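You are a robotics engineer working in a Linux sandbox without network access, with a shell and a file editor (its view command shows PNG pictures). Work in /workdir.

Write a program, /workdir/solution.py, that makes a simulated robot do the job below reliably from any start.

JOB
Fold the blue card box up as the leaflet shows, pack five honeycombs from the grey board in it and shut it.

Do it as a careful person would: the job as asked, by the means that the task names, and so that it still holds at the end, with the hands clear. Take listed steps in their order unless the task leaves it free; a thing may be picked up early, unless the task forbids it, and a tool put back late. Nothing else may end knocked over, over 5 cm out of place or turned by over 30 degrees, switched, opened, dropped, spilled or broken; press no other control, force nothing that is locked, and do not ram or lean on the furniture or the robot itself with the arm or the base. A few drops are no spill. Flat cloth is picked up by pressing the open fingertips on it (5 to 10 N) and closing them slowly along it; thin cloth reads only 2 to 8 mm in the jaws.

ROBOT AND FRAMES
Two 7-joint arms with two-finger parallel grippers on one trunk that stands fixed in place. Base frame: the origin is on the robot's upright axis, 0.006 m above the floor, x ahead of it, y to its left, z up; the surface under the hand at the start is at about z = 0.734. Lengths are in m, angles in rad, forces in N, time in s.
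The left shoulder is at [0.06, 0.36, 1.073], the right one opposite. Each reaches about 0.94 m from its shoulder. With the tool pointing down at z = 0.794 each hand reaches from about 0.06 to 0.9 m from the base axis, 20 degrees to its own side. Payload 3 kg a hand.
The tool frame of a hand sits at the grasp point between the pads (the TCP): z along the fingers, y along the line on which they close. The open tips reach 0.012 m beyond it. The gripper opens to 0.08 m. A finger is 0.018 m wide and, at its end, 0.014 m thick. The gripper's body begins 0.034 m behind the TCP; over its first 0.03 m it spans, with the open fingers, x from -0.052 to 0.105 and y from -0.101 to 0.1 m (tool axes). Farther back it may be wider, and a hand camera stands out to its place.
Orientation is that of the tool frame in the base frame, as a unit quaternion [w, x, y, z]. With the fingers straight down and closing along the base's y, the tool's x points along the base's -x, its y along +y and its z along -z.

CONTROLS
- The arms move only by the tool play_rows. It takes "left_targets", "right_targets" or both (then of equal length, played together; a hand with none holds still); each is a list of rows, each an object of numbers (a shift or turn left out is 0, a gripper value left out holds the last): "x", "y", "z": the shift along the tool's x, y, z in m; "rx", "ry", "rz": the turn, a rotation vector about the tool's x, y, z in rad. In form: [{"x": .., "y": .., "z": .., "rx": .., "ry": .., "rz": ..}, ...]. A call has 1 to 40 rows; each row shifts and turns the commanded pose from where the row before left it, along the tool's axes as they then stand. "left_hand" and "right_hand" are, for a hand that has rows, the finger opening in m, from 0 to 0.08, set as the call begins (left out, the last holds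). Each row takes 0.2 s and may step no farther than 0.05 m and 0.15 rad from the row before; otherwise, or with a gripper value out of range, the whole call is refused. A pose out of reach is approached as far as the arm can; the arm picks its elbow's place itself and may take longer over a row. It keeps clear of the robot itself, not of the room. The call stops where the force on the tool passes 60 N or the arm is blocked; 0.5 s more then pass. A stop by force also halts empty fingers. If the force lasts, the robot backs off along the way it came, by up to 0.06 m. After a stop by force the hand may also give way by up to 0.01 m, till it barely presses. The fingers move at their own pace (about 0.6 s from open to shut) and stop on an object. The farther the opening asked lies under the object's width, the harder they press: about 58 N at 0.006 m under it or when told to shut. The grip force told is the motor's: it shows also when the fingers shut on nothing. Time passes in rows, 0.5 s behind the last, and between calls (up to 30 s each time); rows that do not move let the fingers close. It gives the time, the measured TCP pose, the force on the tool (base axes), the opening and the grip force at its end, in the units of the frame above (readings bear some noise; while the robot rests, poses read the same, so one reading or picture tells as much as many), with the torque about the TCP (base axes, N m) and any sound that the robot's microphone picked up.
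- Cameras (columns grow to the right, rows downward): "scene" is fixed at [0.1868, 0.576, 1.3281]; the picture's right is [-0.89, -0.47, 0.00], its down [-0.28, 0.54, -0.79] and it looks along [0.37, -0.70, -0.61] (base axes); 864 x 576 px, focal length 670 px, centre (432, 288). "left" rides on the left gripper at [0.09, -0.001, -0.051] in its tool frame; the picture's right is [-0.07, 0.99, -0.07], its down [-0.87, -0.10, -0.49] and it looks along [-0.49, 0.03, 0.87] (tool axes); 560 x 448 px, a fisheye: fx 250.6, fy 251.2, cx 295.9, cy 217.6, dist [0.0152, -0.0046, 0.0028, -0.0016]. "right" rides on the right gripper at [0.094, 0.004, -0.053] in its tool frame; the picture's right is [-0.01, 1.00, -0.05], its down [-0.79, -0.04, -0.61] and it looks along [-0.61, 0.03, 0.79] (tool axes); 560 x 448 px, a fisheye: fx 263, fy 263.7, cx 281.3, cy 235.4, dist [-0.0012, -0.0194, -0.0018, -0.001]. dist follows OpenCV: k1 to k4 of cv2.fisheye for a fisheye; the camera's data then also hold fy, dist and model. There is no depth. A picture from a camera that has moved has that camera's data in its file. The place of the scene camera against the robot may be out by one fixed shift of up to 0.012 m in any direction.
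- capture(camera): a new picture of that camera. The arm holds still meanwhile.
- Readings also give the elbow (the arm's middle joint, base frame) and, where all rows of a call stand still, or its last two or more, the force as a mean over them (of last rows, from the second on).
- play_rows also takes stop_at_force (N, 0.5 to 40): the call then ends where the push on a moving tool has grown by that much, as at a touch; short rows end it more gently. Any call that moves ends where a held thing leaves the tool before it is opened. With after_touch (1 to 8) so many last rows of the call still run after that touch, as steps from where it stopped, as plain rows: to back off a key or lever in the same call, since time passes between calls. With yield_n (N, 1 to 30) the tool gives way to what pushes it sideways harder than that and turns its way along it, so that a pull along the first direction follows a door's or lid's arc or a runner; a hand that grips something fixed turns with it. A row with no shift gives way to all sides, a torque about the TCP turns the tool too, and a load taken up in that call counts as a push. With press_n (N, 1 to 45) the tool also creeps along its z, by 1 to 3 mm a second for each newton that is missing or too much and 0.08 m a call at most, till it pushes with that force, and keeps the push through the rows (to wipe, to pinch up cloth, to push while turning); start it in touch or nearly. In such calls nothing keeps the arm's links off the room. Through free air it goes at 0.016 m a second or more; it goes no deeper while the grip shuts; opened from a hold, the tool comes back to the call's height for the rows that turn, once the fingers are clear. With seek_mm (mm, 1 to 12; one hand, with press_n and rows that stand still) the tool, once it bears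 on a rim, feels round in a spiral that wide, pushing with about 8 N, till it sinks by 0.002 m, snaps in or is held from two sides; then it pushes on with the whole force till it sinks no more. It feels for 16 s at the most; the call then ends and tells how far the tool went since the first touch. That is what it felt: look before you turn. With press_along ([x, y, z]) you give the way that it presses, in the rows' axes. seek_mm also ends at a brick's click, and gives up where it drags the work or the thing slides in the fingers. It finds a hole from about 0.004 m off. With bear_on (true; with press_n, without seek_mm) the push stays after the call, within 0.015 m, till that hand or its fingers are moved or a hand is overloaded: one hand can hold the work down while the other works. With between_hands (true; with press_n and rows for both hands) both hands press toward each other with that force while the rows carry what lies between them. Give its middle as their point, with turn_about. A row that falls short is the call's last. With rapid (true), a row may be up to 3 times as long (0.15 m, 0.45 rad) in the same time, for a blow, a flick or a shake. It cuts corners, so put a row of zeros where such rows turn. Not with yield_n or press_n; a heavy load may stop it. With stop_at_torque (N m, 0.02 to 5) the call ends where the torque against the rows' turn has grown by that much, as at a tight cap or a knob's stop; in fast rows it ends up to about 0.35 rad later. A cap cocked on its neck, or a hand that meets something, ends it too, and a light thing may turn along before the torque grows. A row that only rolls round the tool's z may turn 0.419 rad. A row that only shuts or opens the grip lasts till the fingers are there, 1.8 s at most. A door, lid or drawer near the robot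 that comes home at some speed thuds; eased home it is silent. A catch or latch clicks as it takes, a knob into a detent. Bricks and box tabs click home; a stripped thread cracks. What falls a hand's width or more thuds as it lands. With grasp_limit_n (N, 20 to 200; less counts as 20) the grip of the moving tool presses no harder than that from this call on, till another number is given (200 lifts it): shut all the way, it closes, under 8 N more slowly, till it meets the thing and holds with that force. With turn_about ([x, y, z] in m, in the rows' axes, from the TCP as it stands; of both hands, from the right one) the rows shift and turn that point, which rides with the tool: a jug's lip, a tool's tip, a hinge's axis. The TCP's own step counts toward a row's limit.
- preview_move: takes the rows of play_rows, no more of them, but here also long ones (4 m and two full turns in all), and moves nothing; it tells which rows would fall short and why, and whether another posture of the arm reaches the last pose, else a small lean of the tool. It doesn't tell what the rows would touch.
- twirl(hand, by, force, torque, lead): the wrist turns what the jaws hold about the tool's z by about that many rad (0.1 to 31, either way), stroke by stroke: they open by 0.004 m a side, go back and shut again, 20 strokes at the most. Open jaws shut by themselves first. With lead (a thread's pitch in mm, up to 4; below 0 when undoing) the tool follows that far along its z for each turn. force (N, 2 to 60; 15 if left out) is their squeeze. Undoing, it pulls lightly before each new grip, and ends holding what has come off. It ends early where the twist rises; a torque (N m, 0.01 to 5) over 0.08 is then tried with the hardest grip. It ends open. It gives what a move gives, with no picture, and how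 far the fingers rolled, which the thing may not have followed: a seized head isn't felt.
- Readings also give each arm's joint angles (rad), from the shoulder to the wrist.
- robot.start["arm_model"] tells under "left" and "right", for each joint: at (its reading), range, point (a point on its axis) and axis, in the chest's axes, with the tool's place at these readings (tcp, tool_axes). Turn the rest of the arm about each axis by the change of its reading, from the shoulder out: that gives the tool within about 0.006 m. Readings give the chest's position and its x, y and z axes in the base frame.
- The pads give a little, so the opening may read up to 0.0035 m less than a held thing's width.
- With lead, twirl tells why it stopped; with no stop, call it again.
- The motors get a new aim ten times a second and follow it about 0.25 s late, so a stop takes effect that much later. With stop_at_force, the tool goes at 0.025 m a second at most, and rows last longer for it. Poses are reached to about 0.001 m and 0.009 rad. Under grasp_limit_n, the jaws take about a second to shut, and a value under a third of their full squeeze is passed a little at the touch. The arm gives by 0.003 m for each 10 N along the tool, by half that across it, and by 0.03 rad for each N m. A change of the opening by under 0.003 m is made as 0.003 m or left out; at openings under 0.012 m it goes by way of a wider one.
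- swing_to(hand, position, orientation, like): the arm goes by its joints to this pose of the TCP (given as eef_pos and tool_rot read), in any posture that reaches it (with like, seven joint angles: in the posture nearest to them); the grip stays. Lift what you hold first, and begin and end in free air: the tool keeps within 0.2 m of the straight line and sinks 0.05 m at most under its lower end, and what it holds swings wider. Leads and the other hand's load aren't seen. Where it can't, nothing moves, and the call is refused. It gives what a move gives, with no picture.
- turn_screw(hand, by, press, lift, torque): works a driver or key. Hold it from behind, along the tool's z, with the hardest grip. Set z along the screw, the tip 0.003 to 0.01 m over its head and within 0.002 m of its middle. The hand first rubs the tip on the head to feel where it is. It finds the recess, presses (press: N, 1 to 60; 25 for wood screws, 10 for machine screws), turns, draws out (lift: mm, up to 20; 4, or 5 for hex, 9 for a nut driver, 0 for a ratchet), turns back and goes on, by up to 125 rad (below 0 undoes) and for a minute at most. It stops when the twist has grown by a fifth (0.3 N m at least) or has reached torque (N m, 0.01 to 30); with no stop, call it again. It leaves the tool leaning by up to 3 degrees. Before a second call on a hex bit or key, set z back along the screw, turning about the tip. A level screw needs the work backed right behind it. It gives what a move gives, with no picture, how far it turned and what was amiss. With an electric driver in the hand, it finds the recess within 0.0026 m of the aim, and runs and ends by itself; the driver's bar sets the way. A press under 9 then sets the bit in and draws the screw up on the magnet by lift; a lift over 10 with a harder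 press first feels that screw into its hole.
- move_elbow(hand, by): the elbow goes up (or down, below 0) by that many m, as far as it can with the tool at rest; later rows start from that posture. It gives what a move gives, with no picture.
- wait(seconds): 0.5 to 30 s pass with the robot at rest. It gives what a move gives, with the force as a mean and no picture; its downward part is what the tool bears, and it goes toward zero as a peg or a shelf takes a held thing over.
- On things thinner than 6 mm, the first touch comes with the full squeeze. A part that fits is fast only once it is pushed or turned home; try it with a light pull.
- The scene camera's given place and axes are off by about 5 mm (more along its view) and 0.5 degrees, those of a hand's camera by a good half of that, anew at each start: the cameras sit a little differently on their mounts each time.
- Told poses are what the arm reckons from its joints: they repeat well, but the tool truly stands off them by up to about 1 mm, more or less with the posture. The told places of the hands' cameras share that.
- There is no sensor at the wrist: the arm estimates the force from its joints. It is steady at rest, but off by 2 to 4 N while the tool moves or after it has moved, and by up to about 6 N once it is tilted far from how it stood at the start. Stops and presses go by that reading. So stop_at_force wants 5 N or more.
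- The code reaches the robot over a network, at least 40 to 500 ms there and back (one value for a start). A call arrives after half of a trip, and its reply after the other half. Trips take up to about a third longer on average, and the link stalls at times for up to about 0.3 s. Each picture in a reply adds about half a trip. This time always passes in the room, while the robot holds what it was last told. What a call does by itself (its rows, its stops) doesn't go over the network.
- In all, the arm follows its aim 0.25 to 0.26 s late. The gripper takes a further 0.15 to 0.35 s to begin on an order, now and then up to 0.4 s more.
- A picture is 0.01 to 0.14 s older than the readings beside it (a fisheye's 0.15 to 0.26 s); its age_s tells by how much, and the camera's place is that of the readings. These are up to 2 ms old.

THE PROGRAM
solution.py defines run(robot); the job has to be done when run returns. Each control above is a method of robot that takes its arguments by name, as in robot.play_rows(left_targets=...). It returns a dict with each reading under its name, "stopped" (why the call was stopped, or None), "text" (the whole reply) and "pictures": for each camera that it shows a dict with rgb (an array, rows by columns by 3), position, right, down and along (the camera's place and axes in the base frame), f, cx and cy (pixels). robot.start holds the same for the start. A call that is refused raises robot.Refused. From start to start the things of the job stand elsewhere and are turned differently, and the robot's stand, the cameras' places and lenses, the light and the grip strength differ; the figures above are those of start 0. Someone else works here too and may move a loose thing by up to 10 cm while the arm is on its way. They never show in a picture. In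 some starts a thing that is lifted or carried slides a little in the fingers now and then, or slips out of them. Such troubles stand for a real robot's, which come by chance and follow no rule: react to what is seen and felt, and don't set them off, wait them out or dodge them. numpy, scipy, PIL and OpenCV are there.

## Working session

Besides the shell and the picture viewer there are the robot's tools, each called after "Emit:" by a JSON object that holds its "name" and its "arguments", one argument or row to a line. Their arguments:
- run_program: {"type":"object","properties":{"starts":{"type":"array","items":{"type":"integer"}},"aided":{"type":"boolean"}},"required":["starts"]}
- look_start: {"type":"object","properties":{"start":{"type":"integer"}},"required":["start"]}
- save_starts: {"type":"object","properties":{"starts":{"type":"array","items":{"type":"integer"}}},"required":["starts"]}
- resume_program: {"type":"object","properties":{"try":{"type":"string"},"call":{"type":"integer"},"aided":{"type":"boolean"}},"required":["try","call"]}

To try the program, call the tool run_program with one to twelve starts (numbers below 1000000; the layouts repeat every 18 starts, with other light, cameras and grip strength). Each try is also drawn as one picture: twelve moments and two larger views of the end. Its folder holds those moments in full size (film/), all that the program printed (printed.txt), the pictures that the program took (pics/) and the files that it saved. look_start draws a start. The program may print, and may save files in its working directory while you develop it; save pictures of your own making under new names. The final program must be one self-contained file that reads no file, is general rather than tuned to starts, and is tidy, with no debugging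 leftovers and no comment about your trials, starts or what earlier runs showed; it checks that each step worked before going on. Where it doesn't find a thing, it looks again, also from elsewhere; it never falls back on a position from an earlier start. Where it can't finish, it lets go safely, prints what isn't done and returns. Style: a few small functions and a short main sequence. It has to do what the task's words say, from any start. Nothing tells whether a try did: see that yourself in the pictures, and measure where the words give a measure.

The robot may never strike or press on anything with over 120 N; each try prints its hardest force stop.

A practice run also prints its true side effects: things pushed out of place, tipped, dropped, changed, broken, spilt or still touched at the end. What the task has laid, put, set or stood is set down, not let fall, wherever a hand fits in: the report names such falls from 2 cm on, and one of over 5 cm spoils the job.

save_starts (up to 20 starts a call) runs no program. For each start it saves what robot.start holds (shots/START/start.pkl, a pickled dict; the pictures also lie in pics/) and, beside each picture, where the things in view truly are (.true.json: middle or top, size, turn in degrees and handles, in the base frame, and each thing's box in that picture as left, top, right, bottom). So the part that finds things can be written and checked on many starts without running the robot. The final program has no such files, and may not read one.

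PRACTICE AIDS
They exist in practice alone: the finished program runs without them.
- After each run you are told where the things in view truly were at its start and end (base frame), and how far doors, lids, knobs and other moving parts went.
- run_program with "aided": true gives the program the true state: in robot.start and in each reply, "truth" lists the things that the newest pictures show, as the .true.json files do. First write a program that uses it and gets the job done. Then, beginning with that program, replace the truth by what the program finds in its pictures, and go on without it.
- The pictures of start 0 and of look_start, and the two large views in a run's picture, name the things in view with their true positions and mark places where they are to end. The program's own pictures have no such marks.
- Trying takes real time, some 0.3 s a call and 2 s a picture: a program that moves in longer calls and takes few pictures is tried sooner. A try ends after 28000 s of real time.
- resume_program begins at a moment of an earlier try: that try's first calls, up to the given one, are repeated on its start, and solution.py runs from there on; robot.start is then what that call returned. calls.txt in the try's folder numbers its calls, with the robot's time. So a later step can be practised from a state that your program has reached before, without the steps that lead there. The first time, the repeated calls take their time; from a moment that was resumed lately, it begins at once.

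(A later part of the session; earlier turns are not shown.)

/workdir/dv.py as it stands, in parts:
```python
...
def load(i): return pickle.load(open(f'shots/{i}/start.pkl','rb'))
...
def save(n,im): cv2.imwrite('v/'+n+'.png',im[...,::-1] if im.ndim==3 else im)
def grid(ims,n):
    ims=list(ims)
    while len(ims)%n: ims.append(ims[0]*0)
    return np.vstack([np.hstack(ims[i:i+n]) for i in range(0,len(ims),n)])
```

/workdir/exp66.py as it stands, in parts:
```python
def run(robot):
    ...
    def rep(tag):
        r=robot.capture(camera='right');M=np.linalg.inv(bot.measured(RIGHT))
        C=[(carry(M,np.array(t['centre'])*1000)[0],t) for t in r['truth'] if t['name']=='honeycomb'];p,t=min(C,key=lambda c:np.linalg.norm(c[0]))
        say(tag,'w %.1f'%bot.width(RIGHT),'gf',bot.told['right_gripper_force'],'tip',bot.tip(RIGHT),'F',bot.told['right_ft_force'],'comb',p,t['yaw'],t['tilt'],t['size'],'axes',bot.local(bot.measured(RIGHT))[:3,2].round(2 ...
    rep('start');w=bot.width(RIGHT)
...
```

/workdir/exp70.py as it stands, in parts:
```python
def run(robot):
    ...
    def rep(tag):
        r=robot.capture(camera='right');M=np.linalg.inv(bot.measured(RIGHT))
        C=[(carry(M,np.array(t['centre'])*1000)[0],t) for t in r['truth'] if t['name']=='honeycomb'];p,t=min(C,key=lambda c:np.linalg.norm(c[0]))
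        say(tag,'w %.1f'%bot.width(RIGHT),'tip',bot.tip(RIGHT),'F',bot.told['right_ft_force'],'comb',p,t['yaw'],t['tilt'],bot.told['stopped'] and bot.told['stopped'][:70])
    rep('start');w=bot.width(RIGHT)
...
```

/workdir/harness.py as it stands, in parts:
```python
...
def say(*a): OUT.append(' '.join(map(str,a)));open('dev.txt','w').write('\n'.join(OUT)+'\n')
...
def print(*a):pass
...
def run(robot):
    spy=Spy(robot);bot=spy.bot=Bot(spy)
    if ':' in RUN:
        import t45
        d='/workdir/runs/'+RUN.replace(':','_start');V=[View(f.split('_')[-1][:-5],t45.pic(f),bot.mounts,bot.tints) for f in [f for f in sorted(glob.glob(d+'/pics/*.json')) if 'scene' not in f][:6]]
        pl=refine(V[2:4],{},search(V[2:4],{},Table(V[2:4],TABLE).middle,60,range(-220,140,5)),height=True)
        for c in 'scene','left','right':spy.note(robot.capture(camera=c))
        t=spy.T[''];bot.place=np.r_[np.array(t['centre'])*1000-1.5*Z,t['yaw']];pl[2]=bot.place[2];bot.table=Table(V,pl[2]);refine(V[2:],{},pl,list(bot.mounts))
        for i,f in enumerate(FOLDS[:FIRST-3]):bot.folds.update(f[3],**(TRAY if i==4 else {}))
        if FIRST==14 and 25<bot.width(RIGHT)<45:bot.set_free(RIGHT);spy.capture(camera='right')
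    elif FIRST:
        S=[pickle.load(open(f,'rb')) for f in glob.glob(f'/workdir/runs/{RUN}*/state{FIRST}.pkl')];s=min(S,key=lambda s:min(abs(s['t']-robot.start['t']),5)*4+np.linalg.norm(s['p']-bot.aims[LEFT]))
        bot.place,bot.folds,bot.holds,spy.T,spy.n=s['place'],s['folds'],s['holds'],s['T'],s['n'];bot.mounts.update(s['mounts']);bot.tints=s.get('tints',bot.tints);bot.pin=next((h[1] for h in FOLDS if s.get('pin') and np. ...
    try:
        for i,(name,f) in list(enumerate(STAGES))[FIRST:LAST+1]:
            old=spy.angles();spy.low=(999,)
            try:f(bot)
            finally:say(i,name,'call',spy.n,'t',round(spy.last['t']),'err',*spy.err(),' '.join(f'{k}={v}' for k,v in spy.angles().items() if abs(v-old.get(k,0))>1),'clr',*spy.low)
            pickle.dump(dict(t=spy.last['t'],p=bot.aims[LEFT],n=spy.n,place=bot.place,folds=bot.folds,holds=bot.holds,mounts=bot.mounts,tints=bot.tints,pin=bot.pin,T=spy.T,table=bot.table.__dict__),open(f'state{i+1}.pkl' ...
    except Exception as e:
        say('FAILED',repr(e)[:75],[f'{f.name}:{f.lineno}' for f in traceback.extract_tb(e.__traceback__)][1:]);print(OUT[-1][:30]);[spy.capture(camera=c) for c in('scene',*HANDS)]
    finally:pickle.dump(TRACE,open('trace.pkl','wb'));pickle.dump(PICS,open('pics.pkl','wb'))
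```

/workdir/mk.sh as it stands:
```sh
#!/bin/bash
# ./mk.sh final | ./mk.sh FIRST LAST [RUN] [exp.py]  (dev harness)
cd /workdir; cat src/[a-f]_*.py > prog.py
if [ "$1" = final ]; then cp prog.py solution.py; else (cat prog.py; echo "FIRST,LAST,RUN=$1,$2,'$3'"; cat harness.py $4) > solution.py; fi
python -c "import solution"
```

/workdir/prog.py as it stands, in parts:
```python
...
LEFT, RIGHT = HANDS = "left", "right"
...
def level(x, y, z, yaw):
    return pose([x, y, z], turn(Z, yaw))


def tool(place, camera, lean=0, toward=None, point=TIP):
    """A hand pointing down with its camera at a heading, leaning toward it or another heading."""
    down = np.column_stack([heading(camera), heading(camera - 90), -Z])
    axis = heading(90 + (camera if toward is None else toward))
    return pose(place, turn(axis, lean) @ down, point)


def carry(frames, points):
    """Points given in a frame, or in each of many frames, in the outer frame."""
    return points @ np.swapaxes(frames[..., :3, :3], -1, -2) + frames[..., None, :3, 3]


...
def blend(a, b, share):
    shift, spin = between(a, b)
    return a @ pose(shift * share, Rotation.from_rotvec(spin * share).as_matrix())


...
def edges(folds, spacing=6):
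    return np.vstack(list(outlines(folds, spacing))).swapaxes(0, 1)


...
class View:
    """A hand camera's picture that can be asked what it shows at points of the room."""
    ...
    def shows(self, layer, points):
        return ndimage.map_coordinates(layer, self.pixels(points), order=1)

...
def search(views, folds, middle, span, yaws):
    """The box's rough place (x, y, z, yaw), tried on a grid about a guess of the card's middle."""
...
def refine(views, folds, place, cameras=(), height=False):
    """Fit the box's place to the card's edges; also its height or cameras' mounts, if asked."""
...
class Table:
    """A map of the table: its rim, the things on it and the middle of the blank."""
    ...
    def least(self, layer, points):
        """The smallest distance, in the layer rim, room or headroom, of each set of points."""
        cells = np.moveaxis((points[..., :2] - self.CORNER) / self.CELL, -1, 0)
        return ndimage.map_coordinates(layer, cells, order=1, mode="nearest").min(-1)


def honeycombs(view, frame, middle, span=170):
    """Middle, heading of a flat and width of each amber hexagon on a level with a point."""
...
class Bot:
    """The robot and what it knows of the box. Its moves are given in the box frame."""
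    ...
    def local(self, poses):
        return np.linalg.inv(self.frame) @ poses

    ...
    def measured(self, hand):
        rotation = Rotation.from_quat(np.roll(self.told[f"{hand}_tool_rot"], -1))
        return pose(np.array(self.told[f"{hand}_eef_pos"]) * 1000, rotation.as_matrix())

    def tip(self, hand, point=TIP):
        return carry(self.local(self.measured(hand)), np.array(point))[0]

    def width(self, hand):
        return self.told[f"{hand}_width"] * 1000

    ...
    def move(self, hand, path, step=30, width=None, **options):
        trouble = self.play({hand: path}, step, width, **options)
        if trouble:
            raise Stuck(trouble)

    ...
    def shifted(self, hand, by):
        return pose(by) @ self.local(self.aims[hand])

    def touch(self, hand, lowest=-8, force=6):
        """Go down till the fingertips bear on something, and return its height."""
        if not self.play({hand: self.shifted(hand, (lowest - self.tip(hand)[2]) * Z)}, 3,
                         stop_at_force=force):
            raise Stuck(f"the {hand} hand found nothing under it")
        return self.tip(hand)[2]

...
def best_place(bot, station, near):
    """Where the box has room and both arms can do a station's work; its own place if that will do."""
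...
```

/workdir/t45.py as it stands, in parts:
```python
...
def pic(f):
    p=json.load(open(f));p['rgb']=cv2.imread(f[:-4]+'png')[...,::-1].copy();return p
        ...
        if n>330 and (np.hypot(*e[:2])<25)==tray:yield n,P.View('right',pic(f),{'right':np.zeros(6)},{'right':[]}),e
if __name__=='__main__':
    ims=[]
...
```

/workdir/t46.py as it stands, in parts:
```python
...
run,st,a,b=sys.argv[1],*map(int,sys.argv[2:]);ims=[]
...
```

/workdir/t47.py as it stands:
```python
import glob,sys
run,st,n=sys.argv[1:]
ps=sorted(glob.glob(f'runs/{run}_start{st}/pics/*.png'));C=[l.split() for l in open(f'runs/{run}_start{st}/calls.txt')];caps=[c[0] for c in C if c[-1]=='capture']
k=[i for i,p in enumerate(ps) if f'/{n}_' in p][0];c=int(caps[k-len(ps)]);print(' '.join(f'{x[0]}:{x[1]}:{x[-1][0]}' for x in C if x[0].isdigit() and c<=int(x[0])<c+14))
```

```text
truly, at the start (base frame, m): blue card box middle [0.441, 0.293, 0.742], turned -21.0 degrees; honeycomb middle [0.539, -0.089, 0.768], turned 153.0 degrees; blue card box inside top [0.441, 0.295, 0.743], turned -21.0 degrees; honeycomb middle [0.475, -0.084, 0.768], turned 99.0 degrees; honeycomb middle [0.459, 0.022, 0.768], turned 76.0 degrees; honeycomb middle [0.495, -0.143, 0.768], turned -42.0 degrees; honeycomb middle [0.379, -0.042, 0.768], turned 148.0 degrees; blue card box right side middle [0.538, 0.256, 0.742], turned to 0.0 degrees (shut 90.0, open 0.0); blue card box right back ear middle [0.573, 0.348, 0.742], turned to 0.0 degrees (shut 90.0, open 0.0); blue card box back wall middle [0.476, 0.386, 0.742], turned to -0.0 degrees (shut 90.0, open 0.0); blue card box right front ear middle [0.501, 0.161, 0.742], turned to -0.0 degrees (shut 90.0, open 0.0); blue card box front wall middle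 [0.405, 0.201, 0.742], turned to -0.0 degrees (shut 90.0, open 0.0); grey board middle [0.468, -0.07, 0.75], turned -140.0 degrees; blue card box wall top middle [0.396, 0.177, 0.742], turned to -0.0 degrees (shut 90.0, open 0.0); blue card box left side middle [0.343, 0.331, 0.742], turned to 0.0 degrees (shut 90.0, open 0.0); blue card box inner wall middle [0.386, 0.153, 0.742], turned to 0.0 degrees (shut 90.0, open 0.0)
truly, at the end (base frame, m): blue card box wall top middle [0.421, 0.1, 0.786], turned to 92.6 degrees (shut 90.0, open 0.0); grey board middle [0.469, -0.07, 0.75], turned -140.0 degrees; blue card box front wall middle [0.42, 0.097, 0.764], turned to 89.4 degrees (shut 90.0, open 0.0); blue card box lid flap middle [0.425, 0.107, 0.769], turned to 86.9 degrees (shut 90.0, open 0.0); blue card box inner wall middle [0.423, 0.103, 0.764], turned to 86.5 degrees (shut 90.0, open 0.0); blue card box right lid wing middle [0.522, 0.14, 0.77], turned to 93.1 degrees (shut 90.0, open 0.0); blue card box right side middle [0.526, 0.134, 0.764], turned to 89.7 degrees (shut 90.0, open 0.0); blue card box lid middle [0.454, 0.173, 0.787], turned to 92.5 degrees (shut 90.0, open 0.0); blue card box back wall middle [0.483, 0.238, 0.764], turned to 87.2 degrees (shut 90.0, open 0.0); blue card box left lid wing middle [0.383, 0.201, 0.77], turned to 93.0 degrees (shut 90.0, open 0.0); blue card box left side middle [0.376, 0.2, 0.764], turned to 89.9 degrees (shut 90.0, open 0.0); box leaflet middle [0.86, 0.335, 0.873], turned -82.0 degrees
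truly, parts that move: blue card box right side turns from 90 (shut) to 0 (open) degrees: 0 at the start, 0 to 145.8 on the way, 89.7 at the end; blue card box right back ear turns from 90 (shut) to 0 (open) degrees: 0 at the start, -27.1 to 150.3 on the way, 89.4 at the end; blue card box back wall turns from 90 (shut) to 0 (open) degrees: -0 at the start, -0.2 to 90.6 on the way, 87.2 at the end; blue card box right front ear turns from 90 (shut) to 0 (open) degrees: -0 at the start, -27.2 to 131.3 on the way, 89.6 at the end; blue card box front wall turns from 90 (shut) to 0 (open) degrees: -0 at the start, -0 to 95.6 on the way, 89.4 at the end; blue card box wall top turns from 90 (shut) to 0 (open) degrees: -0 at the start, -0 to 100.2 on the way, 92.6 at the end; blue card box left side turns from 90 (shut) to 0 (open) degrees: 0 at the start, 0 to 147.1 on the way, 89.9 at the end; blue card box inner wall turns from 90 (shut) to 0 (open) degrees: 0 at the start, 0 to 109.8 on the way, 86.5 at the end
The box is folded, packed and shut.

start 160: the program ran to its end; ended at 568 s after 243 calls; force stops 0; side effects: none; picture: runs/072_start160/film.png
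truly, at the start (base frame, m): blue card box middle [0.519, 0.053, 0.732], turned -101.0 degrees; honeycomb middle [0.451, -0.26, 0.757], turned 159.0 degrees; blue card box inside top [0.52, 0.053, 0.734], turned -101.0 degrees; honeycomb middle [0.435, -0.097, 0.757], turned 86.0 degrees; honeycomb middle [0.46, -0.158, 0.757], turned 83.0 degrees; honeycomb middle [0.495, -0.109, 0.757], turned -100.0 degrees; honeycomb middle [0.411, -0.233, 0.757], turned -25.0 degrees; blue card box front wall middle [0.421, 0.072, 0.732], turned to -0.0 degrees (shut 90.0, open 0.0); blue card box wall top middle [0.396, 0.077, 0.732], turned to -0.0 degrees (shut 90.0, open 0.0); blue card box left side middle [0.539, 0.155, 0.732], turned to 0.0 degrees (shut 90.0, open 0.0); blue card box right side middle [0.499, -0.049, 0.732], turned to 0.0 degrees (shut 90.0, open 0.0); blue card box inner wall middle [0.371, 0.082, 0.732], turned to 0.0 degrees (shut 90.0, open 0.0); blue card box left front ear middle [0.439, 0.175, 0.732], turned to -0.0 degrees (shut 90.0, open 0.0); blue card box right front ear middle [0.399, -0.029, 0.732], turned to -0.0 degrees (shut 90.0, open 0.0); blue card box back wall middle [0.616, 0.034, 0.732], turned to -0.0 degrees (shut 90.0, open 0.0); blue card box left back ear middle [0.635, 0.136, 0.732], turned to 0.0 degrees (shut 90.0, open 0.0)
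truly, at the end (base frame, m): blue card box middle [0.535, 0.13, 0.732], turned -41.0 degrees; honeycomb middle [0.451, -0.26, 0.757], turned 159.0 degrees; blue card box inside top [0.536, 0.132, 0.734], turned -41.0 degrees; honeycomb middle [0.435, -0.097, 0.757], turned 86.0 degrees; honeycomb middle [0.46, -0.158, 0.757], turned 83.0 degrees; honeycomb middle [0.495, -0.109, 0.757], turned -100.0 degrees; honeycomb middle [0.411, -0.233, 0.757], turned -25.0 degrees; blue card box right front ear middle [0.528, 0.032, 0.76], turned to 77.6 degrees (shut 90.0, open 0.0); blue card box left lid wing middle [0.591, 0.341, 0.732], turned to 0.0 degrees (shut 90.0, open 0.0); blue card box left back ear middle [0.537, 0.225, 0.758], turned to 89.0 degrees (shut 90.0, open 0.0); blue card box right side middle [0.6, 0.075, 0.755], turned to 78.4 degrees (shut 90.0, open 0.0); blue card box wall top middle [0.453, 0.035, 0.732], turned to -0.0 degrees (shut 90.0, open 0.0); blue card box inner wall middle [0.437, 0.016, 0.732], turned to 0.0 degrees (shut 90.0, open 0.0); blue card box front wall middle [0.47, 0.055, 0.732], turned to 0.0 degrees (shut 90.0, open 0.0); blue card box left front ear middle [0.438, 0.107, 0.759], turned to 74.9 degrees (shut 90.0, open 0.0); grey board middle [0.452, -0.181, 0.739], turned 170.0 degrees
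truly, parts that move: blue card box front wall turns from 90 (shut) to 0 (open) degrees: -0 at the start, -0 to -0 on the way, 0 at the end; blue card box wall top turns from 90 (shut) to 0 (open) degrees: -0 at the start, -0 to -0 on the way, -0 at the end; blue card box left side turns from 90 (shut) to 0 (open) degrees: 0 at the start, 0 to 148.9 on the way, 81.1 at the end; blue card box right side turns from 90 (shut) to 0 (open) degrees: 0 at the start, 0 to 146.5 on the way, 78.4 at the end; blue card box inner wall turns from 90 (shut) to 0 (open) degrees: 0 at the start, 0 to 0 on the way, 0 at the end; blue card box left front ear turns from 90 (shut) to 0 (open) degrees: -0 at the start, -37.9 to 132.1 on the way, 74.9 at the end; blue card box right front ear turns from 90 (shut) to 0 (open) degrees: -0 at the start, -27.9 to 134.1 on the way, 77.6 at the end; blue card box back wall turns from 90 (shut) to 0 (open) degrees: -0 at the start, -0 to -0 on the way, -0 at the end
Mishap: stopped in row 8 (right hand): the force on the tool changed by as much as was asked; the commanded pose now lies on the row's line, as far along as the tool got
Mishap: stopped in row 8 (right hand): the force on the tool changed by as much as was asked; the commanded pose now lies on the row's line, as far along as the tool got
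Mishap: stopped in row 8 (right hand): the force on the tool changed by as much as was asked; the commanded pose now lies on the row's line, as far along as the tool got
Mishap: stopped in row 8 (right hand): the force on the tool changed by as much as was asked; the commanded pose now lies on the row's line, as far along as the tool got
Mishap: stopped in row 8 (right hand): the force on the tool changed by as much as was asked; the commanded pose now lies on the row's line, as far along as the tool got
Mishap: stopped in row 8 (right hand): the force on the tool changed by as much as was asked; the commanded pose now lies on the row's line, as far along as the tool got
Not done (no success in 6 tries): fold the front; fold the flap; fold the back and flap; fold the left wing; fold the right wing; fold the flap; fold the back and flap; pack the honeycombs; shut the box

start 161: the program ran to its end; ended at 1042 s after 448 calls; force stops 0; side effects: none; picture: runs/072_start161/film.png
truly, at the start (base frame, m): blue card box middle [0.546, 0.086, 0.743], turned -101.0 degrees; honeycomb middle [0.446, -0.258, 0.768], turned -116.0 degrees; blue card box inside top [0.547, 0.085, 0.744], turned -101.0 degrees; honeycomb middle [0.572, -0.174, 0.768], turned 22.0 degrees; honeycomb middle [0.502, -0.131, 0.768], turned 139.0 degrees; honeycomb middle [0.412, -0.213, 0.768], turned -94.0 degrees; honeycomb middle [0.495, -0.211, 0.768], turned -136.0 degrees; blue card box right front ear middle [0.426, 0.002, 0.743], turned to -0.0 degrees (shut 90.0, open 0.0); blue card box wall top middle [0.423, 0.109, 0.743], turned to -0.0 degrees (shut 90.0, open 0.0); blue card box inner wall middle [0.398, 0.113, 0.743], turned to 0.0 degrees (shut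 90.0, open 0.0); blue card box front wall middle [0.448, 0.104, 0.743], turned to -0.0 degrees (shut 90.0, open 0.0); grey board middle [0.492, -0.194, 0.75], turned -54.0 degrees; blue card box right side middle [0.526, -0.017, 0.743], turned to 0.0 degrees (shut 90.0, open 0.0); blue card box left front ear middle [0.465, 0.207, 0.743], turned to -0.0 degrees (shut 90.0, open 0.0); blue card box left side middle [0.565, 0.188, 0.743], turned to 0.0 degrees (shut 90.0, open 0.0); blue card box right back ear middle [0.623, -0.035, 0.743], turned to 0.0 degrees (shut 90.0, open 0.0)
truly, at the end (base frame, m): blue card box middle [0.538, 0.074, 0.743], turned -10.0 degrees; blue card box wall top middle [0.525, 0.002, 0.788], turned to 92.3 degrees (shut 90.0, open 0.0); blue card box front wall middle [0.524, -0.002, 0.765], turned to 89.4 degrees (shut 90.0, open 0.0); blue card box lid flap middle [0.527, 0.01, 0.769], turned to 86.6 degrees (shut 90.0, open 0.0); blue card box inner wall middle [0.526, 0.005, 0.765], turned to 86.7 degrees (shut 90.0, open 0.0); grey board middle [0.492, -0.194, 0.75], turned -54.0 degrees; blue card box lid middle [0.54, 0.081, 0.787], turned to 93.0 degrees (shut 90.0, open 0.0); blue card box back wall middle [0.552, 0.15, 0.765], turned to 87.2 degrees (shut 90.0, open 0.0); blue card box right side middle [0.619, 0.059, 0.765], turned to 89.7 degrees (shut 90.0, open 0.0); blue card box left side middle [0.458, 0.089, 0.765], turned to 90.0 degrees (shut 90.0, open 0.0)
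truly, parts that move: blue card box right front ear turns from 90 (shut) to 0 (open) degrees: -0 at the start, -27.9 to 134.7 on the way, 89.6 at the end; blue card box wall top turns from 90 (shut) to 0 (open) degrees: -0 at the start, -0 to 99.4 on the way, 92.3 at the end; blue card box inner wall turns from 90 (shut) to 0 (open) degrees: 0 at the start, 0 to 108.5 on the way, 86.7 at the end; blue card box front wall turns from 90 (shut) to 0 (open) degrees: -0 at the start, -0 to 95.2 on the way, 89.4 at the end; blue card box right side turns from 90 (shut) to 0 (open) degrees: 0 at the start, 0 to 146.4 on the way, 89.7 at the end; blue card box left front ear turns from 90 (shut) to 0 (open) degrees: -0 at the start, -40.4 to 132.5 on the way, 89.6 at the end; blue card box left side turns from 90 (shut) to 0 (open) degrees: 0 at the start, 0 to 149.5 on the way, 90 at the end; blue card box right back ear turns from 90 (shut) to 0 (open) degrees: 0 at the start, -27.9 to 150.4 on the way, 89.4 at the end
Mishap: the right hand found nothing under it
The box is folded, packed and shut.
```

```bash
cd /workdir; ls runs/072_start147 runs/072_start147/film; tail -5 runs/072_start160/calls.txt; ls runs/072_start160/pics | tail -8
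```

```text
runs/072_start147:
calls.txt
film
film.png
pics
printed.txt
solution.py

runs/072_start147/film:
00_0s.png
01_41s.png
02_88s.png
03_135s.png
04_200s.png
05_300s.png
06_474s.png
07_655s.png
08_865s.png
09_1011s.png
10_1184s.png
11_1340s.png
239 562.7 s capture
240 565.5 s play_rows
241 567.3 s play_rows
242 567.6 s capture
243 568.1 s capture
280_right.json
280_right.png
281_left.json
281_left.png
284_right.json
284_right.png
285_left.json
285_left.png
```

View /workdir/runs/072_start160/film.png

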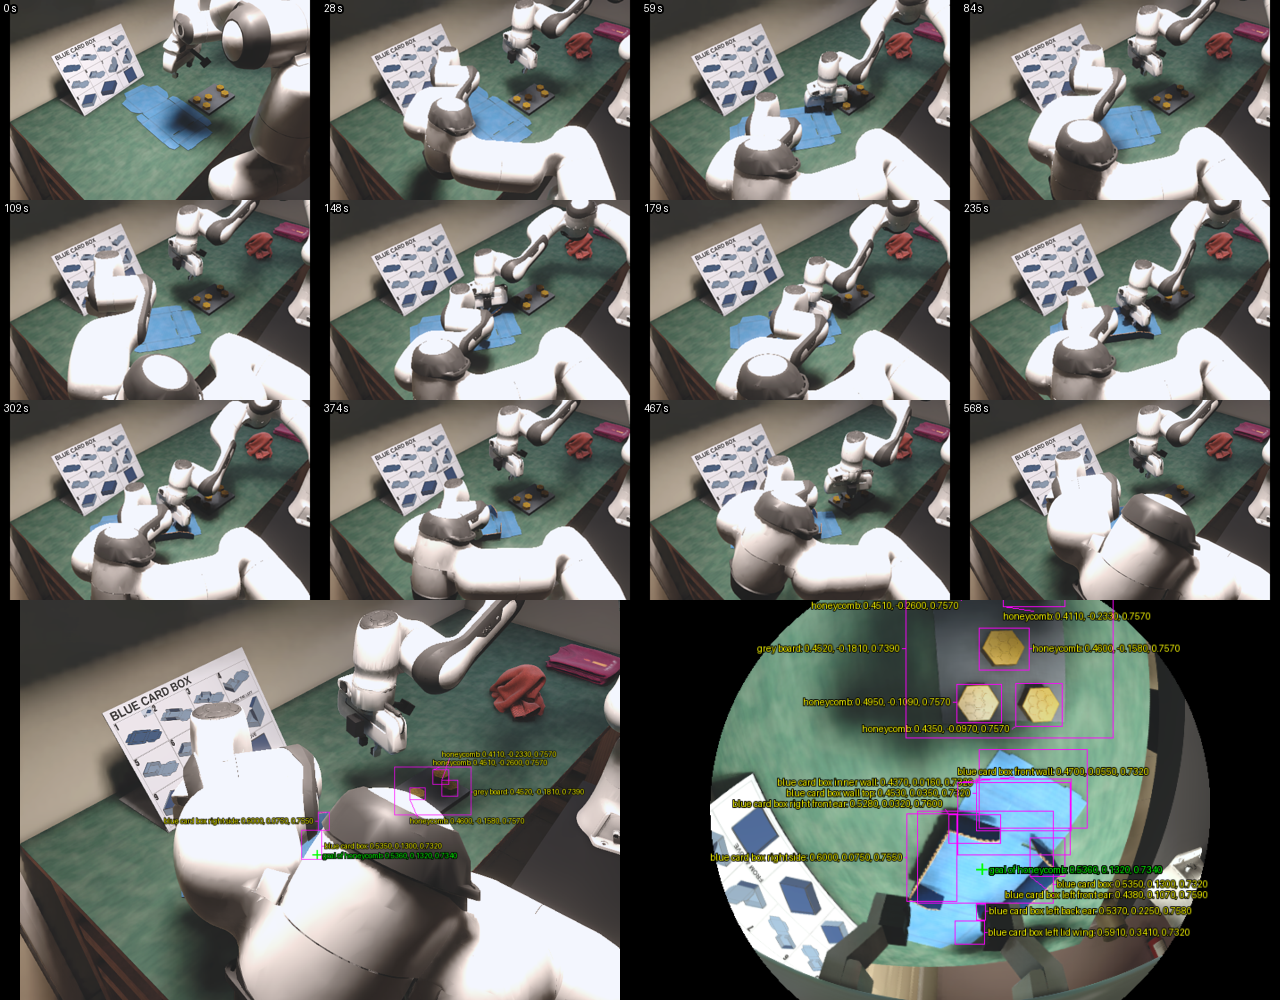

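```bash
cd /workdir && cat t44.py; cat t46.py; cat > t53.py <<'EOF'
"table maps (hand cameras) and the planner's stations: RUN:START.."
import t45,prog as P,numpy as np,glob,sys,re,cv2
from dv import grid,save
np.set_printoptions(precision=0,suppress=True,linewidth=200)
def table(a):
    d='runs/'+a.replace(':','_start');fs=[f for f in sorted(glob.glob(d+'/pics/*.json')) if 'scene' not in f][:6]
    M={c:np.zeros(6) for c in P.HANDS};TI={c:[] for c in M}
    V=[P.View(f.split('_')[-1][:-5],t45.pic(f),M,TI) for f in fs];A=V[2:4]
    pl=P.refine(A,{},P.search(A,{},P.Table(A,P.TABLE).middle,84,range(-220,140,5)),height=True)
    b=P.Bot.__new__(P.Bot);b.place=pl;b.table=P.Table(V,pl[2]);b.folds={};return b,V
if __name__=='__main__':
  ims=[]
  for a in sys.argv[1:]:
    b,V=table(a);T=b.table;g=np.insert((T.CORNER+2.5*np.moveaxis(np.mgrid[:400,:600],0,-1)),2,b.place[2],axis=-1)
    L=[np.dstack([v.shows(l,g) for l in cv2.split(np.float32(v.lens['rgb']))]) for v in V[2:4]]
    im=np.uint8(np.where(g[...,1:2]>100,L[0],L[1]));px=lambda p:tuple(int(x) for x in((p[:2]-T.CORNER)/2.5)[::-1])
    for la,c in(T.rim,(255,255,0)),(T.room,(255,0,0)):
        cs,_=cv2.findContours(np.uint8(cv2.resize(la,None,fx=2,fy=2)>0),cv2.RETR_LIST,1);cv2.drawContours(im,cs,-1,c)
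    out=[]
    for st,c in(P.FOR_TRAY,(255,255,255)),(P.FOR_LID,(255,0,255)):
        b.place=P.best_place(b,st,12);out.append(b.place[[0,1,3]])
        for p in P.carry(b.frame,P.edges(st['folds'])[0]):cv2.circle(im,px(p),0,c)
        F=P.carry(b.frame,np.insert(st['fingers'],2,0,axis=1)*1.);out.append(T.least(T.room,F[:,None]))
        for p in F:cv2.circle(im,px(p),2,c,-1)
    print(a,int(a[4:])%18,*out);ims.append(im[::-1,::-1][40:380,60:520])
  save('a',grid(ims,3 if len(ims)>2 else len(ims)))
EOF
python t53.py 072:160 072:147 072:150
```

```text
"planner on tables rebuilt from the runs' survey pictures"
import pv,pickle,glob,sys,os,numpy as np,cv2
from prog import *
from dv import grid,save
L=[]
for a in sys.argv[1:]:
    run,st=a.split(':');st=int(st);s=pickle.load(open(f'runs/{run}_start{st}/state1.pkl','rb'))
    b=Bot.__new__(Bot);b.place=s['place'];b.folds={};M={c:np.zeros(6) for c in ('scene',*HANDS)};TI={c:[] for c in M}
    X=pickle.load(open(f'runs/{run}_start{st}/pics.pkl','rb'))[:6]
    for x in X:x[2]['rgb']=cv2.imdecode(x[2]['rgb'],1)
    V=[View(c,p,M,TI) for c,p in pickle.load(open(f'shots/{st}/start.pkl','rb'))['pictures'].items()]+[View(x[1],x[2],M,TI) for x in X];T=b.table=Table(V,b.place[2])
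    im=np.dstack([(T.room<0)*200,(T.rim>0)*120,(T.headroom<0)*200]).astype(np.uint8);im=cv2.resize(im,None,fx=2,fy=2,interpolation=0)
    def dots(P,c,r=0):
        for p in P.reshape(-1,3):cv2.circle(im,tuple(int(x) for x in ((p[:2]-T.CORNER)/2.5)[::-1]),r,c,-1)
    dots(T.board,(255,255,0),6);o=[];dots(carry(b.frame,edges({},3)[0]),(0,0,255))
    for S,col in (FOR_TRAY,(255,255,255)),(FOR_LID,(255,255,0)):
        b.folds=dict(S['folds'])
        for k in range(8):
            g=best_place(b,S,12)
            if g is b.place:break
            r=best_route(b,g);h=''
            if not b.folds:
                try:gr,r=best_notches(b,r)
                except Stuck:o.append('STUCK');break
                h=f' h{min(T.least(T.headroom,carry(r@gr[x][0],BULGES)).min() for x in HANDS):.0f}'
            o.append(f'({len(r)} r{T.least(T.room,carry(r,edges(b.folds,10)[0])).min():.0f}{h})');b.moved(r[-1])
        F=b.frame;f,p=(carry(F,np.insert(S[k],2,0,axis=1)) for k in('fingers','palms'))
        o.append(f"{b.place[[0,1,3]].round().astype(int)} rim{T.least(T.rim,f):.0f} f{T.least(T.room,f):.0f} p{T.least(T.headroom,p):.0f} c{T.least(T.room,carry(F,edges(S['folds'],30)[0])):.0f} s{min(slack(h,F@tool([u,v,0],0)) for h,u,v in S['wrists']):.0f} |");dots(carry(F,edges(b.folds,3)[0]),col)
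    print(a,*o);im=im[::-1,::-1][40:380,30:530].copy();cv2.putText(im,str(st),(3,25),0,1,(255,255,255),2);L.append(cv2.resize(im,(256,174),interpolation=cv2.INTER_AREA))
save('a',grid(L,5))
"peer pictures of an unaided try: RUN START A B"
import cv2,glob,sys,pv
from dv import *
run,st,a,b=sys.argv[1],*map(int,sys.argv[2:]);ims=[]
fs=[f for f in sorted(glob.glob(f'runs/{run}_start{st}/pics/*_right.png')) if a<int(f.split('/')[-1][:3])<b and not glob.glob(f[:-13]+f'{int(f[-13:-10])-1:03d}_scene.png')]
for f in fs[:28]:
    im=pv.rs(cv2.imread(f)[50:400,90:470,::-1],170,156).copy();cv2.putText(im,f[-13:-10],(2,14),0,.5,(255,0,0),2);ims.append(im)
while len(ims)%7:ims.append(ims[0]*0)
save('a',grid(ims,7))
072:160 16 [540. 130. -40.] [352. 149.  70.  49. 209.  57.] [540.  80. -10.] [421. 125. 289. 103.]
072:147 3 [510. 290. -45.] [366.  65. 124. 125. 233.  32.] [430. 200. -25.] [396. 132. 221. 168.]
072:150 6 [520. 160. -40.] [358. 157.  92.  73. 229.  64.] [540.  90. -10.] [361.  78. 253. 104.]
```

View /workdir/v/a.png

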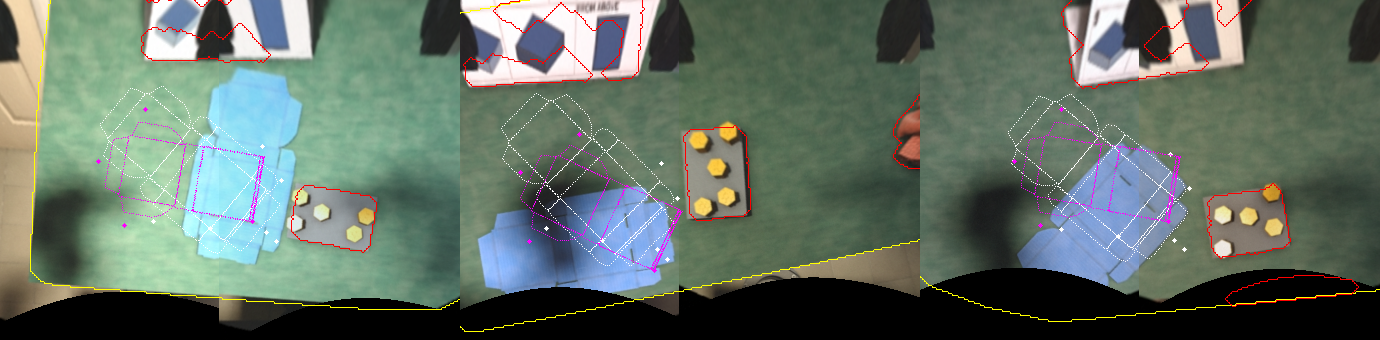

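```bash
cd /workdir; cat > t46.py <<'EOF'
"peer pictures of an unaided try: RUN START A B"
import cv2,glob,sys,pv
from dv import *
run,st,a,b=sys.argv[1],*map(int,sys.argv[2:]);ims=[]
fs=[f for f in sorted(glob.glob(f'runs/{run}_start{st}/pics/*_right.png')) if a<int(f.split('/')[-1][:3])<b and not glob.glob(f[:-13]+f'{int(f[-13:-10])+1:03d}_left.png')]
for f in fs[:24]:
    im=pv.rs(cv2.imread(f)[30:400,80:480,::-1],216,200).copy();cv2.putText(im,f[-13:-10],(2,14),0,.5,(255,0,0),2);ims.append(im)
save('a',grid(ims,6))
EOF
python t46.py 072 147 395 560
```

```text
(no output)
```

View /workdir/v/a.png

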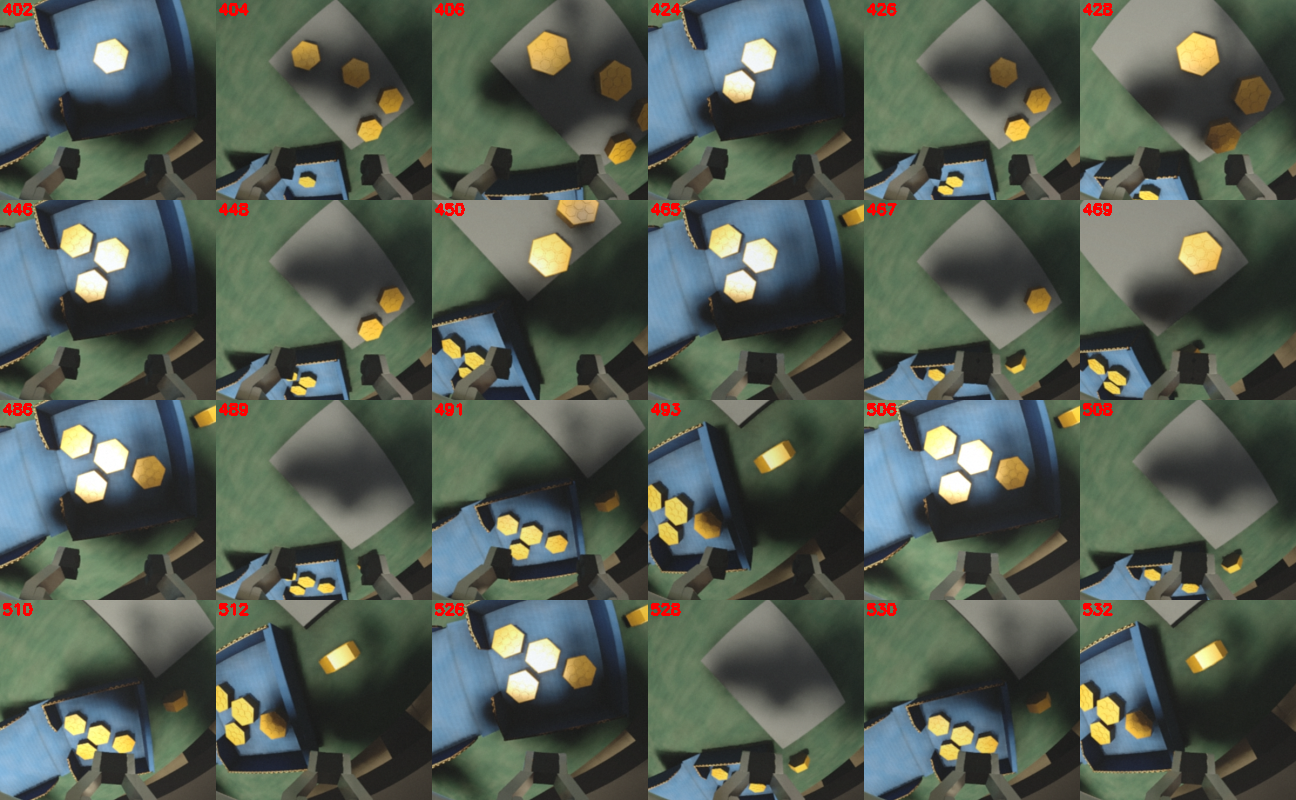

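```bash
cd /workdir; python - <<'EOF'
C=[l.split() for l in open('runs/072_start147/calls.txt')];C=[c for c in C if c[0].isdigit()]
s=''
for a,b in zip(C,C[1:]):
    if 335<int(b[0])<445:s+=('\n' if b[-1]=='play_rows' and a[-1]=='capture' and 0 else '')+(f'[{b[0]}] ' if b[-1]=='capture' else f'{float(b[1])-float(a[1]):.1f} ')
print(s)
EOF
python t47.py 072 147 450; python t47.py 072 147 406
```

```text
3.4 [337] 4.3 3.9 1.0 3.1 4.5 4.7 1.7 1.8 2.2 1.1 1.9 2.0 [350] [351] 3.6 2.4 [354] 3.3 [356] 2.4 [358] 5.2 3.7 1.1 2.8 4.1 5.0 1.8 1.9 2.2 1.1 2.0 2.1 [371] [372] 3.1 2.6 [375] 3.4 [377] 2.6 [379] 5.1 3.8 1.1 2.8 3.7 4.9 1.7 1.9 2.3 1.0 1.9 1.4 [392] [393] 2.8 2.5 [396] 3.4 [398] 2.8 [400] 3.0 3.6 1.1 2.8 2.0 1.7 1.0 1.8 1.3 [410] [411] 2.4 2.5 [414] 3.7 [416] 2.8 [418] 4.5 3.8 1.0 2.8 3.5 4.9 1.9 1.8 2.3 1.0 1.7 2.0 [431] [432] 2.3 2.5 [435] 3.4 [437] 2.7 [439] 2.8 [441] 4.1 3.8 1.0 
400:941.1:c 401:944.1:p 402:947.7:p 403:948.8:p 404:951.6:p 405:953.6:p 406:955.3:p 407:956.3:p 408:958.1:p 409:959.4:p 410:959.5:c 411:959.8:c 412:962.2:p 413:964.7:p
358:851.7:c 359:856.9:p 360:860.6:p 361:861.7:p 362:864.5:p 363:868.6:p 364:873.6:p 365:875.4:p 366:877.3:p 367:879.5:p 368:880.6:p 369:882.6:p 370:884.7:p 371:884.8:c
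```

```bash
cd /workdir && cat > t54.py <<'EOF'
"call durations: RUN ST A B"
import sys
run,st,A,B=sys.argv[1:]
C=[l.split() for l in open(f'runs/{run}_start{st}/calls.txt')];C=[c for c in C if c[0].isdigit()]
print(''.join(f'[{b[0]}] ' if b[-1]=='capture' else f'{float(b[1])-float(a[1]):.1f} ' for a,b in zip(C,C[1:]) if int(A)<int(b[0])<int(B)))
EOF
python t54.py 072 147 305 338;  python t54.py 072 147 440 620; python - <<'EOF'
import t45,prog as P,numpy as np,glob,json
F=P.level(425,193,736.5,-24)
for f in sorted(glob.glob('runs/072_start147/pics/*_right.json')):
    n=int(f.split('/')[-1][:3]);e=P.carry(np.linalg.inv(F),np.array(json.load(open(f))['position'])*1000)[0]
    if n>480 and np.hypot(*e[:2])<25:
        v=P.View('right',t45.pic(f),{'right':np.zeros(6)},{'right':[]});print(n,*[f'({c[0][0]:.0f},{c[0][1]:.0f} f{c[1]} w{c[2]})' for c in P.honeycombs(v,F,21*P.Z) if c[0][1]<-10])
EOF
```

```text
2.4 [307] [308] 3.8 4.7 1.6 [312] 3.1 2.6 0.9 2.0 8.9 1.2 6.7 2.8 2.3 2.4 [323] 1.9 [325] 2.7 1.4 1.8 [329] [330] 3.8 2.6 [333] 3.3 [335] 3.4 [337] 
[441] 4.1 3.8 1.0 3.7 1.6 1.1 1.5 1.3 [450] [451] 3.0 2.5 [454] 3.2 [456] 2.7 [458] 2.8 [460] 4.6 3.8 1.0 3.7 1.6 1.1 1.5 2.0 [469] [470] 3.9 2.8 [473] 3.4 [475] 3.4 [477] 2.8 [479] 4.1 3.6 1.3 3.6 2.4 1.1 1.7 2.0 [488] [489] 3.2 2.5 [492] 3.3 [494] 2.9 [496] 2.6 [498] 4.3 3.6 1.1 3.8 1.7 1.0 1.5 2.0 [507] [508] 3.2 2.4 [511] 3.2 [513] 3.0 [515] 2.6 [517] 4.0 3.6 1.0 3.7 1.6 1.1 1.4 1.3 [526] [527] 3.1 2.5 [530] 3.3 [532] 2.8 [534] 2.7 [536] 4.2 3.7 1.0 3.7 1.6 1.1 1.6 2.1 [545] [546] 3.7 2.4 [549] 3.3 [551] 2.6 [553] 2.7 [555] 4.2 3.8 1.1 3.6 1.7 1.1 1.4 2.0 [564] [565] 3.3 2.5 [568] 3.2 [570] 2.8 [572] 2.7 [574] 4.1 3.7 1.0 3.7 1.6 1.1 1.4 2.0 [583] [584] 2.5 2.5 [587] 3.2 [589] 2.5 [591] 2.7 [593] 4.1 3.6 1.0 3.7 1.6 1.1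 1.5 1.2 [602] [603] 3.0 2.5 [606] 3.2 [608] 2.5 [610] 2.5 [612] 4.0 3.7 1.2 3.8 1.7 1.0 
486 (-24,-33 f4 w38)
506 (-25,-31 f4 w38)
526 (-24,-32 f4 w38)
545 (-25,-31 f4 w38)
565 (-24,-31 f4 w38)
584 (-25,-30 f4 w38)
604 (-25,-31 f4 w38)
624 (-24,-30 f4 w38)
643 (-25,-30 f4 w38)
663 (-23,-28 f4 w38)
```

```bash
cd /workdir && cat > exp73.py <<'EOF'
def run(robot):
    bot=Bot(robot);bot.place=np.array([425,193,736.5,-24.])
    def rep(tag):
        r=robot.capture(camera='right');M=np.linalg.inv(bot.measured(RIGHT))
        C=[(carry(M,np.array(t['centre'])*1000)[0],t) for t in r['truth'] if t['name']=='honeycomb'];p,t=min(C,key=lambda c:np.linalg.norm(c[0][:2]))
        say(tag,'w %.1f'%bot.width(RIGHT),'tip',bot.tip(RIGHT),'F',bot.told['right_ft_force'],'comb',p,t['yaw'],t['tilt'],bot.told.get('stopped') and bot.told['stopped'][:30])
    rep('start');w=bot.width(RIGHT)
    bot.move(RIGHT,[bot.shifted(RIGHT,0*Z)]*4,width=w+6);rep('open')
    bot.touch(RIGHT,force=15);rep('touch')
    bot.move(RIGHT,[bot.shifted(RIGHT,3*Z)]*4,15,width=w+12);rep('open')
    for i in range(5):bot.move(RIGHT,bot.shifted(RIGHT,12*Z),15);rep('up')
EOF
./mk.sh 0 0 x exp73.py
```

```text
(no output)
```

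Emit:
{"name": "resume_program", "arguments": {
  "try": "072_start147",
  "call": 424,
  "aided": true
}}

```text
start 147: the program ran to its end; ended at 1004 s after 17 calls; force stops 0; side effects: honeycomb was let fall 3 cm into its place; picture: runs/073_start147/film.png
truly, at the start (base frame, m): blue card box middle [0.395, 0.293, 0.738], turned 9.0 degrees; honeycomb middle [0.647, -0.04, 0.765], turned -89.0 degrees; blue card box inside top [0.395, 0.294, 0.74], turned 9.0 degrees; honeycomb middle [0.628, 0.027, 0.765], turned -176.0 degrees; honeycomb middle [0.478, 0.017, 0.765], turned -140.0 degrees; honeycomb middle [0.5, -0.035, 0.765], turned -83.0 degrees; honeycomb middle [0.567, -0.013, 0.765], turned 64.0 degrees; grey board middle [0.562, 0.003, 0.747], turned 94.0 degrees; blue card box right side middle [0.498, 0.31, 0.738], turned to 0.0 degrees (shut 90.0, open 0.0); blue card box right front ear middle [0.514, 0.209, 0.738], turned to -0.0 degrees (shut 90.0, open 0.0); blue card box right back ear middle [0.481, 0.407, 0.738], turned to 0.0 degrees (shut 90.0, open 0.0); blue card box front wall middle [0.411, 0.195, 0.738], turned to -0.0 degrees (shut 90.0, open 0.0); blue card box wall top middle [0.415, 0.169, 0.738], turned to -0.0 degrees (shut 90.0, open 0.0); blue card box back wall middle [0.379, 0.391, 0.738], turned to -0.0 degrees (shut 90.0, open 0.0); blue card box inner wall middle [0.419, 0.144, 0.738], turned to 0.0 degrees (shut 90.0, open 0.0); blue card box right lid wing middle [0.456, 0.501, 0.738], turned to 0.0 degrees (shut 90.0, open 0.0)
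truly, at the end (base frame, m): blue card box middle [0.425, 0.193, 0.738], turned -24.0 degrees; honeycomb middle [0.429, 0.198, 0.749], turned -81.0 degrees; blue card box inside top [0.426, 0.194, 0.74], turned -24.0 degrees; honeycomb middle [0.415, 0.241, 0.749], turned -141.0 degrees; honeycomb middle [0.469, 0.219, 0.749], turned 100.0 degrees; honeycomb middle [0.403, 0.058, 0.756], turned 13.0 degrees; honeycomb middle [0.388, 0.174, 0.749], turned -82.0 degrees; blue card box wall top middle [0.395, 0.125, 0.783], turned to 89.2 degrees (shut 90.0, open 0.0); blue card box inner wall middle [0.397, 0.129, 0.761], turned to 89.9 degrees (shut 90.0, open 0.0); blue card box left front ear middle [0.347, 0.147, 0.761], turned to 89.6 degrees (shut 90.0, open 0.0); blue card box front wall middle [0.394, 0.122, 0.761], turned to 89.4 degrees (shut 90.0, open 0.0); blue card box left side middle [0.35, 0.226, 0.761], turned to 89.8 degrees (shut 90.0, open 0.0); blue card box right front ear middle [0.444, 0.104, 0.761], turned to 89.6 degrees (shut 90.0, open 0.0); blue card box left back ear middle [0.404, 0.283, 0.761], turned to 88.1 degrees (shut 90.0, open 0.0); blue card box right side middle [0.5, 0.16, 0.761], turned to 89.6 degrees (shut 90.0, open 0.0); blue card box right back ear middle [0.506, 0.237, 0.761], turned to 90.2 degrees (shut 90.0, open 0.0)
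truly, parts that move: blue card box right side turns from 90 (shut) to 0 (open) degrees: 0 at the start, 0 to 145 on the way, 89.6 at the end; blue card box right front ear turns from 90 (shut) to 0 (open) degrees: -0 at the start, -25.1 to 132.5 on the way, 89.6 at the end; blue card box right back ear turns from 90 (shut) to 0 (open) degrees: 0 at the start, -25 to 154.1 on the way, 90.2 at the end; blue card box front wall turns from 90 (shut) to 0 (open) degrees: -0 at the start, -0 to 95.7 on the way, 89.4 at the end; blue card box wall top turns from 90 (shut) to 0 (open) degrees: -0 at the start, -0 to 99.1 on the way, 89.2 at the end; blue card box back wall turns from 90 (shut) to 0 (open) degrees: -0 at the start, -0.3 to 37.1 on the way, 36.7 at the end; blue card box inner wall turns from 90 (shut) to 0 (open) degrees: 0 at the start, 0 to 110.8 on the way, 89.9 at the end; blue card box right lid wing turns from 90 (shut) to 0 (open) degrees: 0 at the start, 0 to 158.8 on the way, 94.1 at the end
```

```bash
cd /workdir && cat runs/073*/dev.txt
```

```text
start w 37.0 tip [-26.5 -33.7   7.9] F [-0.4, 0.4, -0.9] comb [-0.9  0.4  8.4] -82.0 0 stopped in row 21 (right hand)
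open w 42.8 tip [-26.4 -33.8   7.9] F [-0.5, 0.5, -1.1] comb [-1.   0.6  7.4] -82.0 0 None
touch w 42.8 tip [-26.9 -33.1   3.3] F [-0.4, -1.0, 0.1] comb [-0.6 -0.8  2.8] -82.0 0 stopped in row 6 (right hand):
open w 48.9 tip [-25.9 -34.8   5.8] F [0.0, -0.1, -2.3] comb [-2.4  0.1  5.3] -82.0 0 None
up w 48.9 tip [-26.1 -34.4  18.4] F [-0.4, -0.6, -2.0] comb [-1.9 -0.1 17.9] -82.0 0 None
up w 48.9 tip [-26.9 -34.4  30.1] F [0.5, -0.4, -2.5] comb [-1.9 -0.9 29.6] -82.0 0 None
up w 48.9 tip [-26.1 -34.8  42. ] F [-0.1, -0.1, -1.9] comb [-2.3 -0.1 41.5] -82.0 0 None
up w 48.9 tip [-26.4 -33.9  53.9] F [-0.2, 0.3, -2.1] comb [-1.4 -0.5 53.4] -82.0 0 None
up w 48.9 tip [-26.5 -34.4  66.4] F [-1.0, -1.2, -2.7] comb [-1.9 -0.4 65.9] -82.0 0 None
```

```bash
cd /workdir; cat > exp74.py <<'EOF'
def run(robot):
    bot=Bot(robot);bot.place=np.array([425,193,736.5,-24.])
    def rep(tag):
        r=robot.capture(camera='right');M=np.linalg.inv(bot.measured(RIGHT))
        C=[(carry(M,np.array(t['centre'])*1000)[0],t) for t in r['truth'] if t['name']=='honeycomb'];p,t=min(C,key=lambda c:np.linalg.norm(c[0][:2]))
        say(tag,'w %.1f'%bot.width(RIGHT),'tip',bot.tip(RIGHT),'F',bot.told['right_ft_force'],bot.told['right_gripper_force'],'comb',p,t['yaw'],t['tilt'],bot.told.get('stopped') and bot.told['stopped'][:30])
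    rep('start');A=bot.local(bot.aims[RIGHT]);say(np.degrees(np.arctan2(A[1,0],A[0,0])),A[:3,2]*100)
    bot.move(RIGHT,bot.shifted(RIGHT,(62-bot.tip(RIGHT)[2])*Z),20);rep('up');A=bot.local(bot.aims[RIGHT])
    for i in range(1,8):bot.move(RIGHT,blend(A,tool([-29,-30,62],270),i/10),20);rep('go')
EOF
./mk.sh 0 0 x exp74.py
```

```text
(no output)
```

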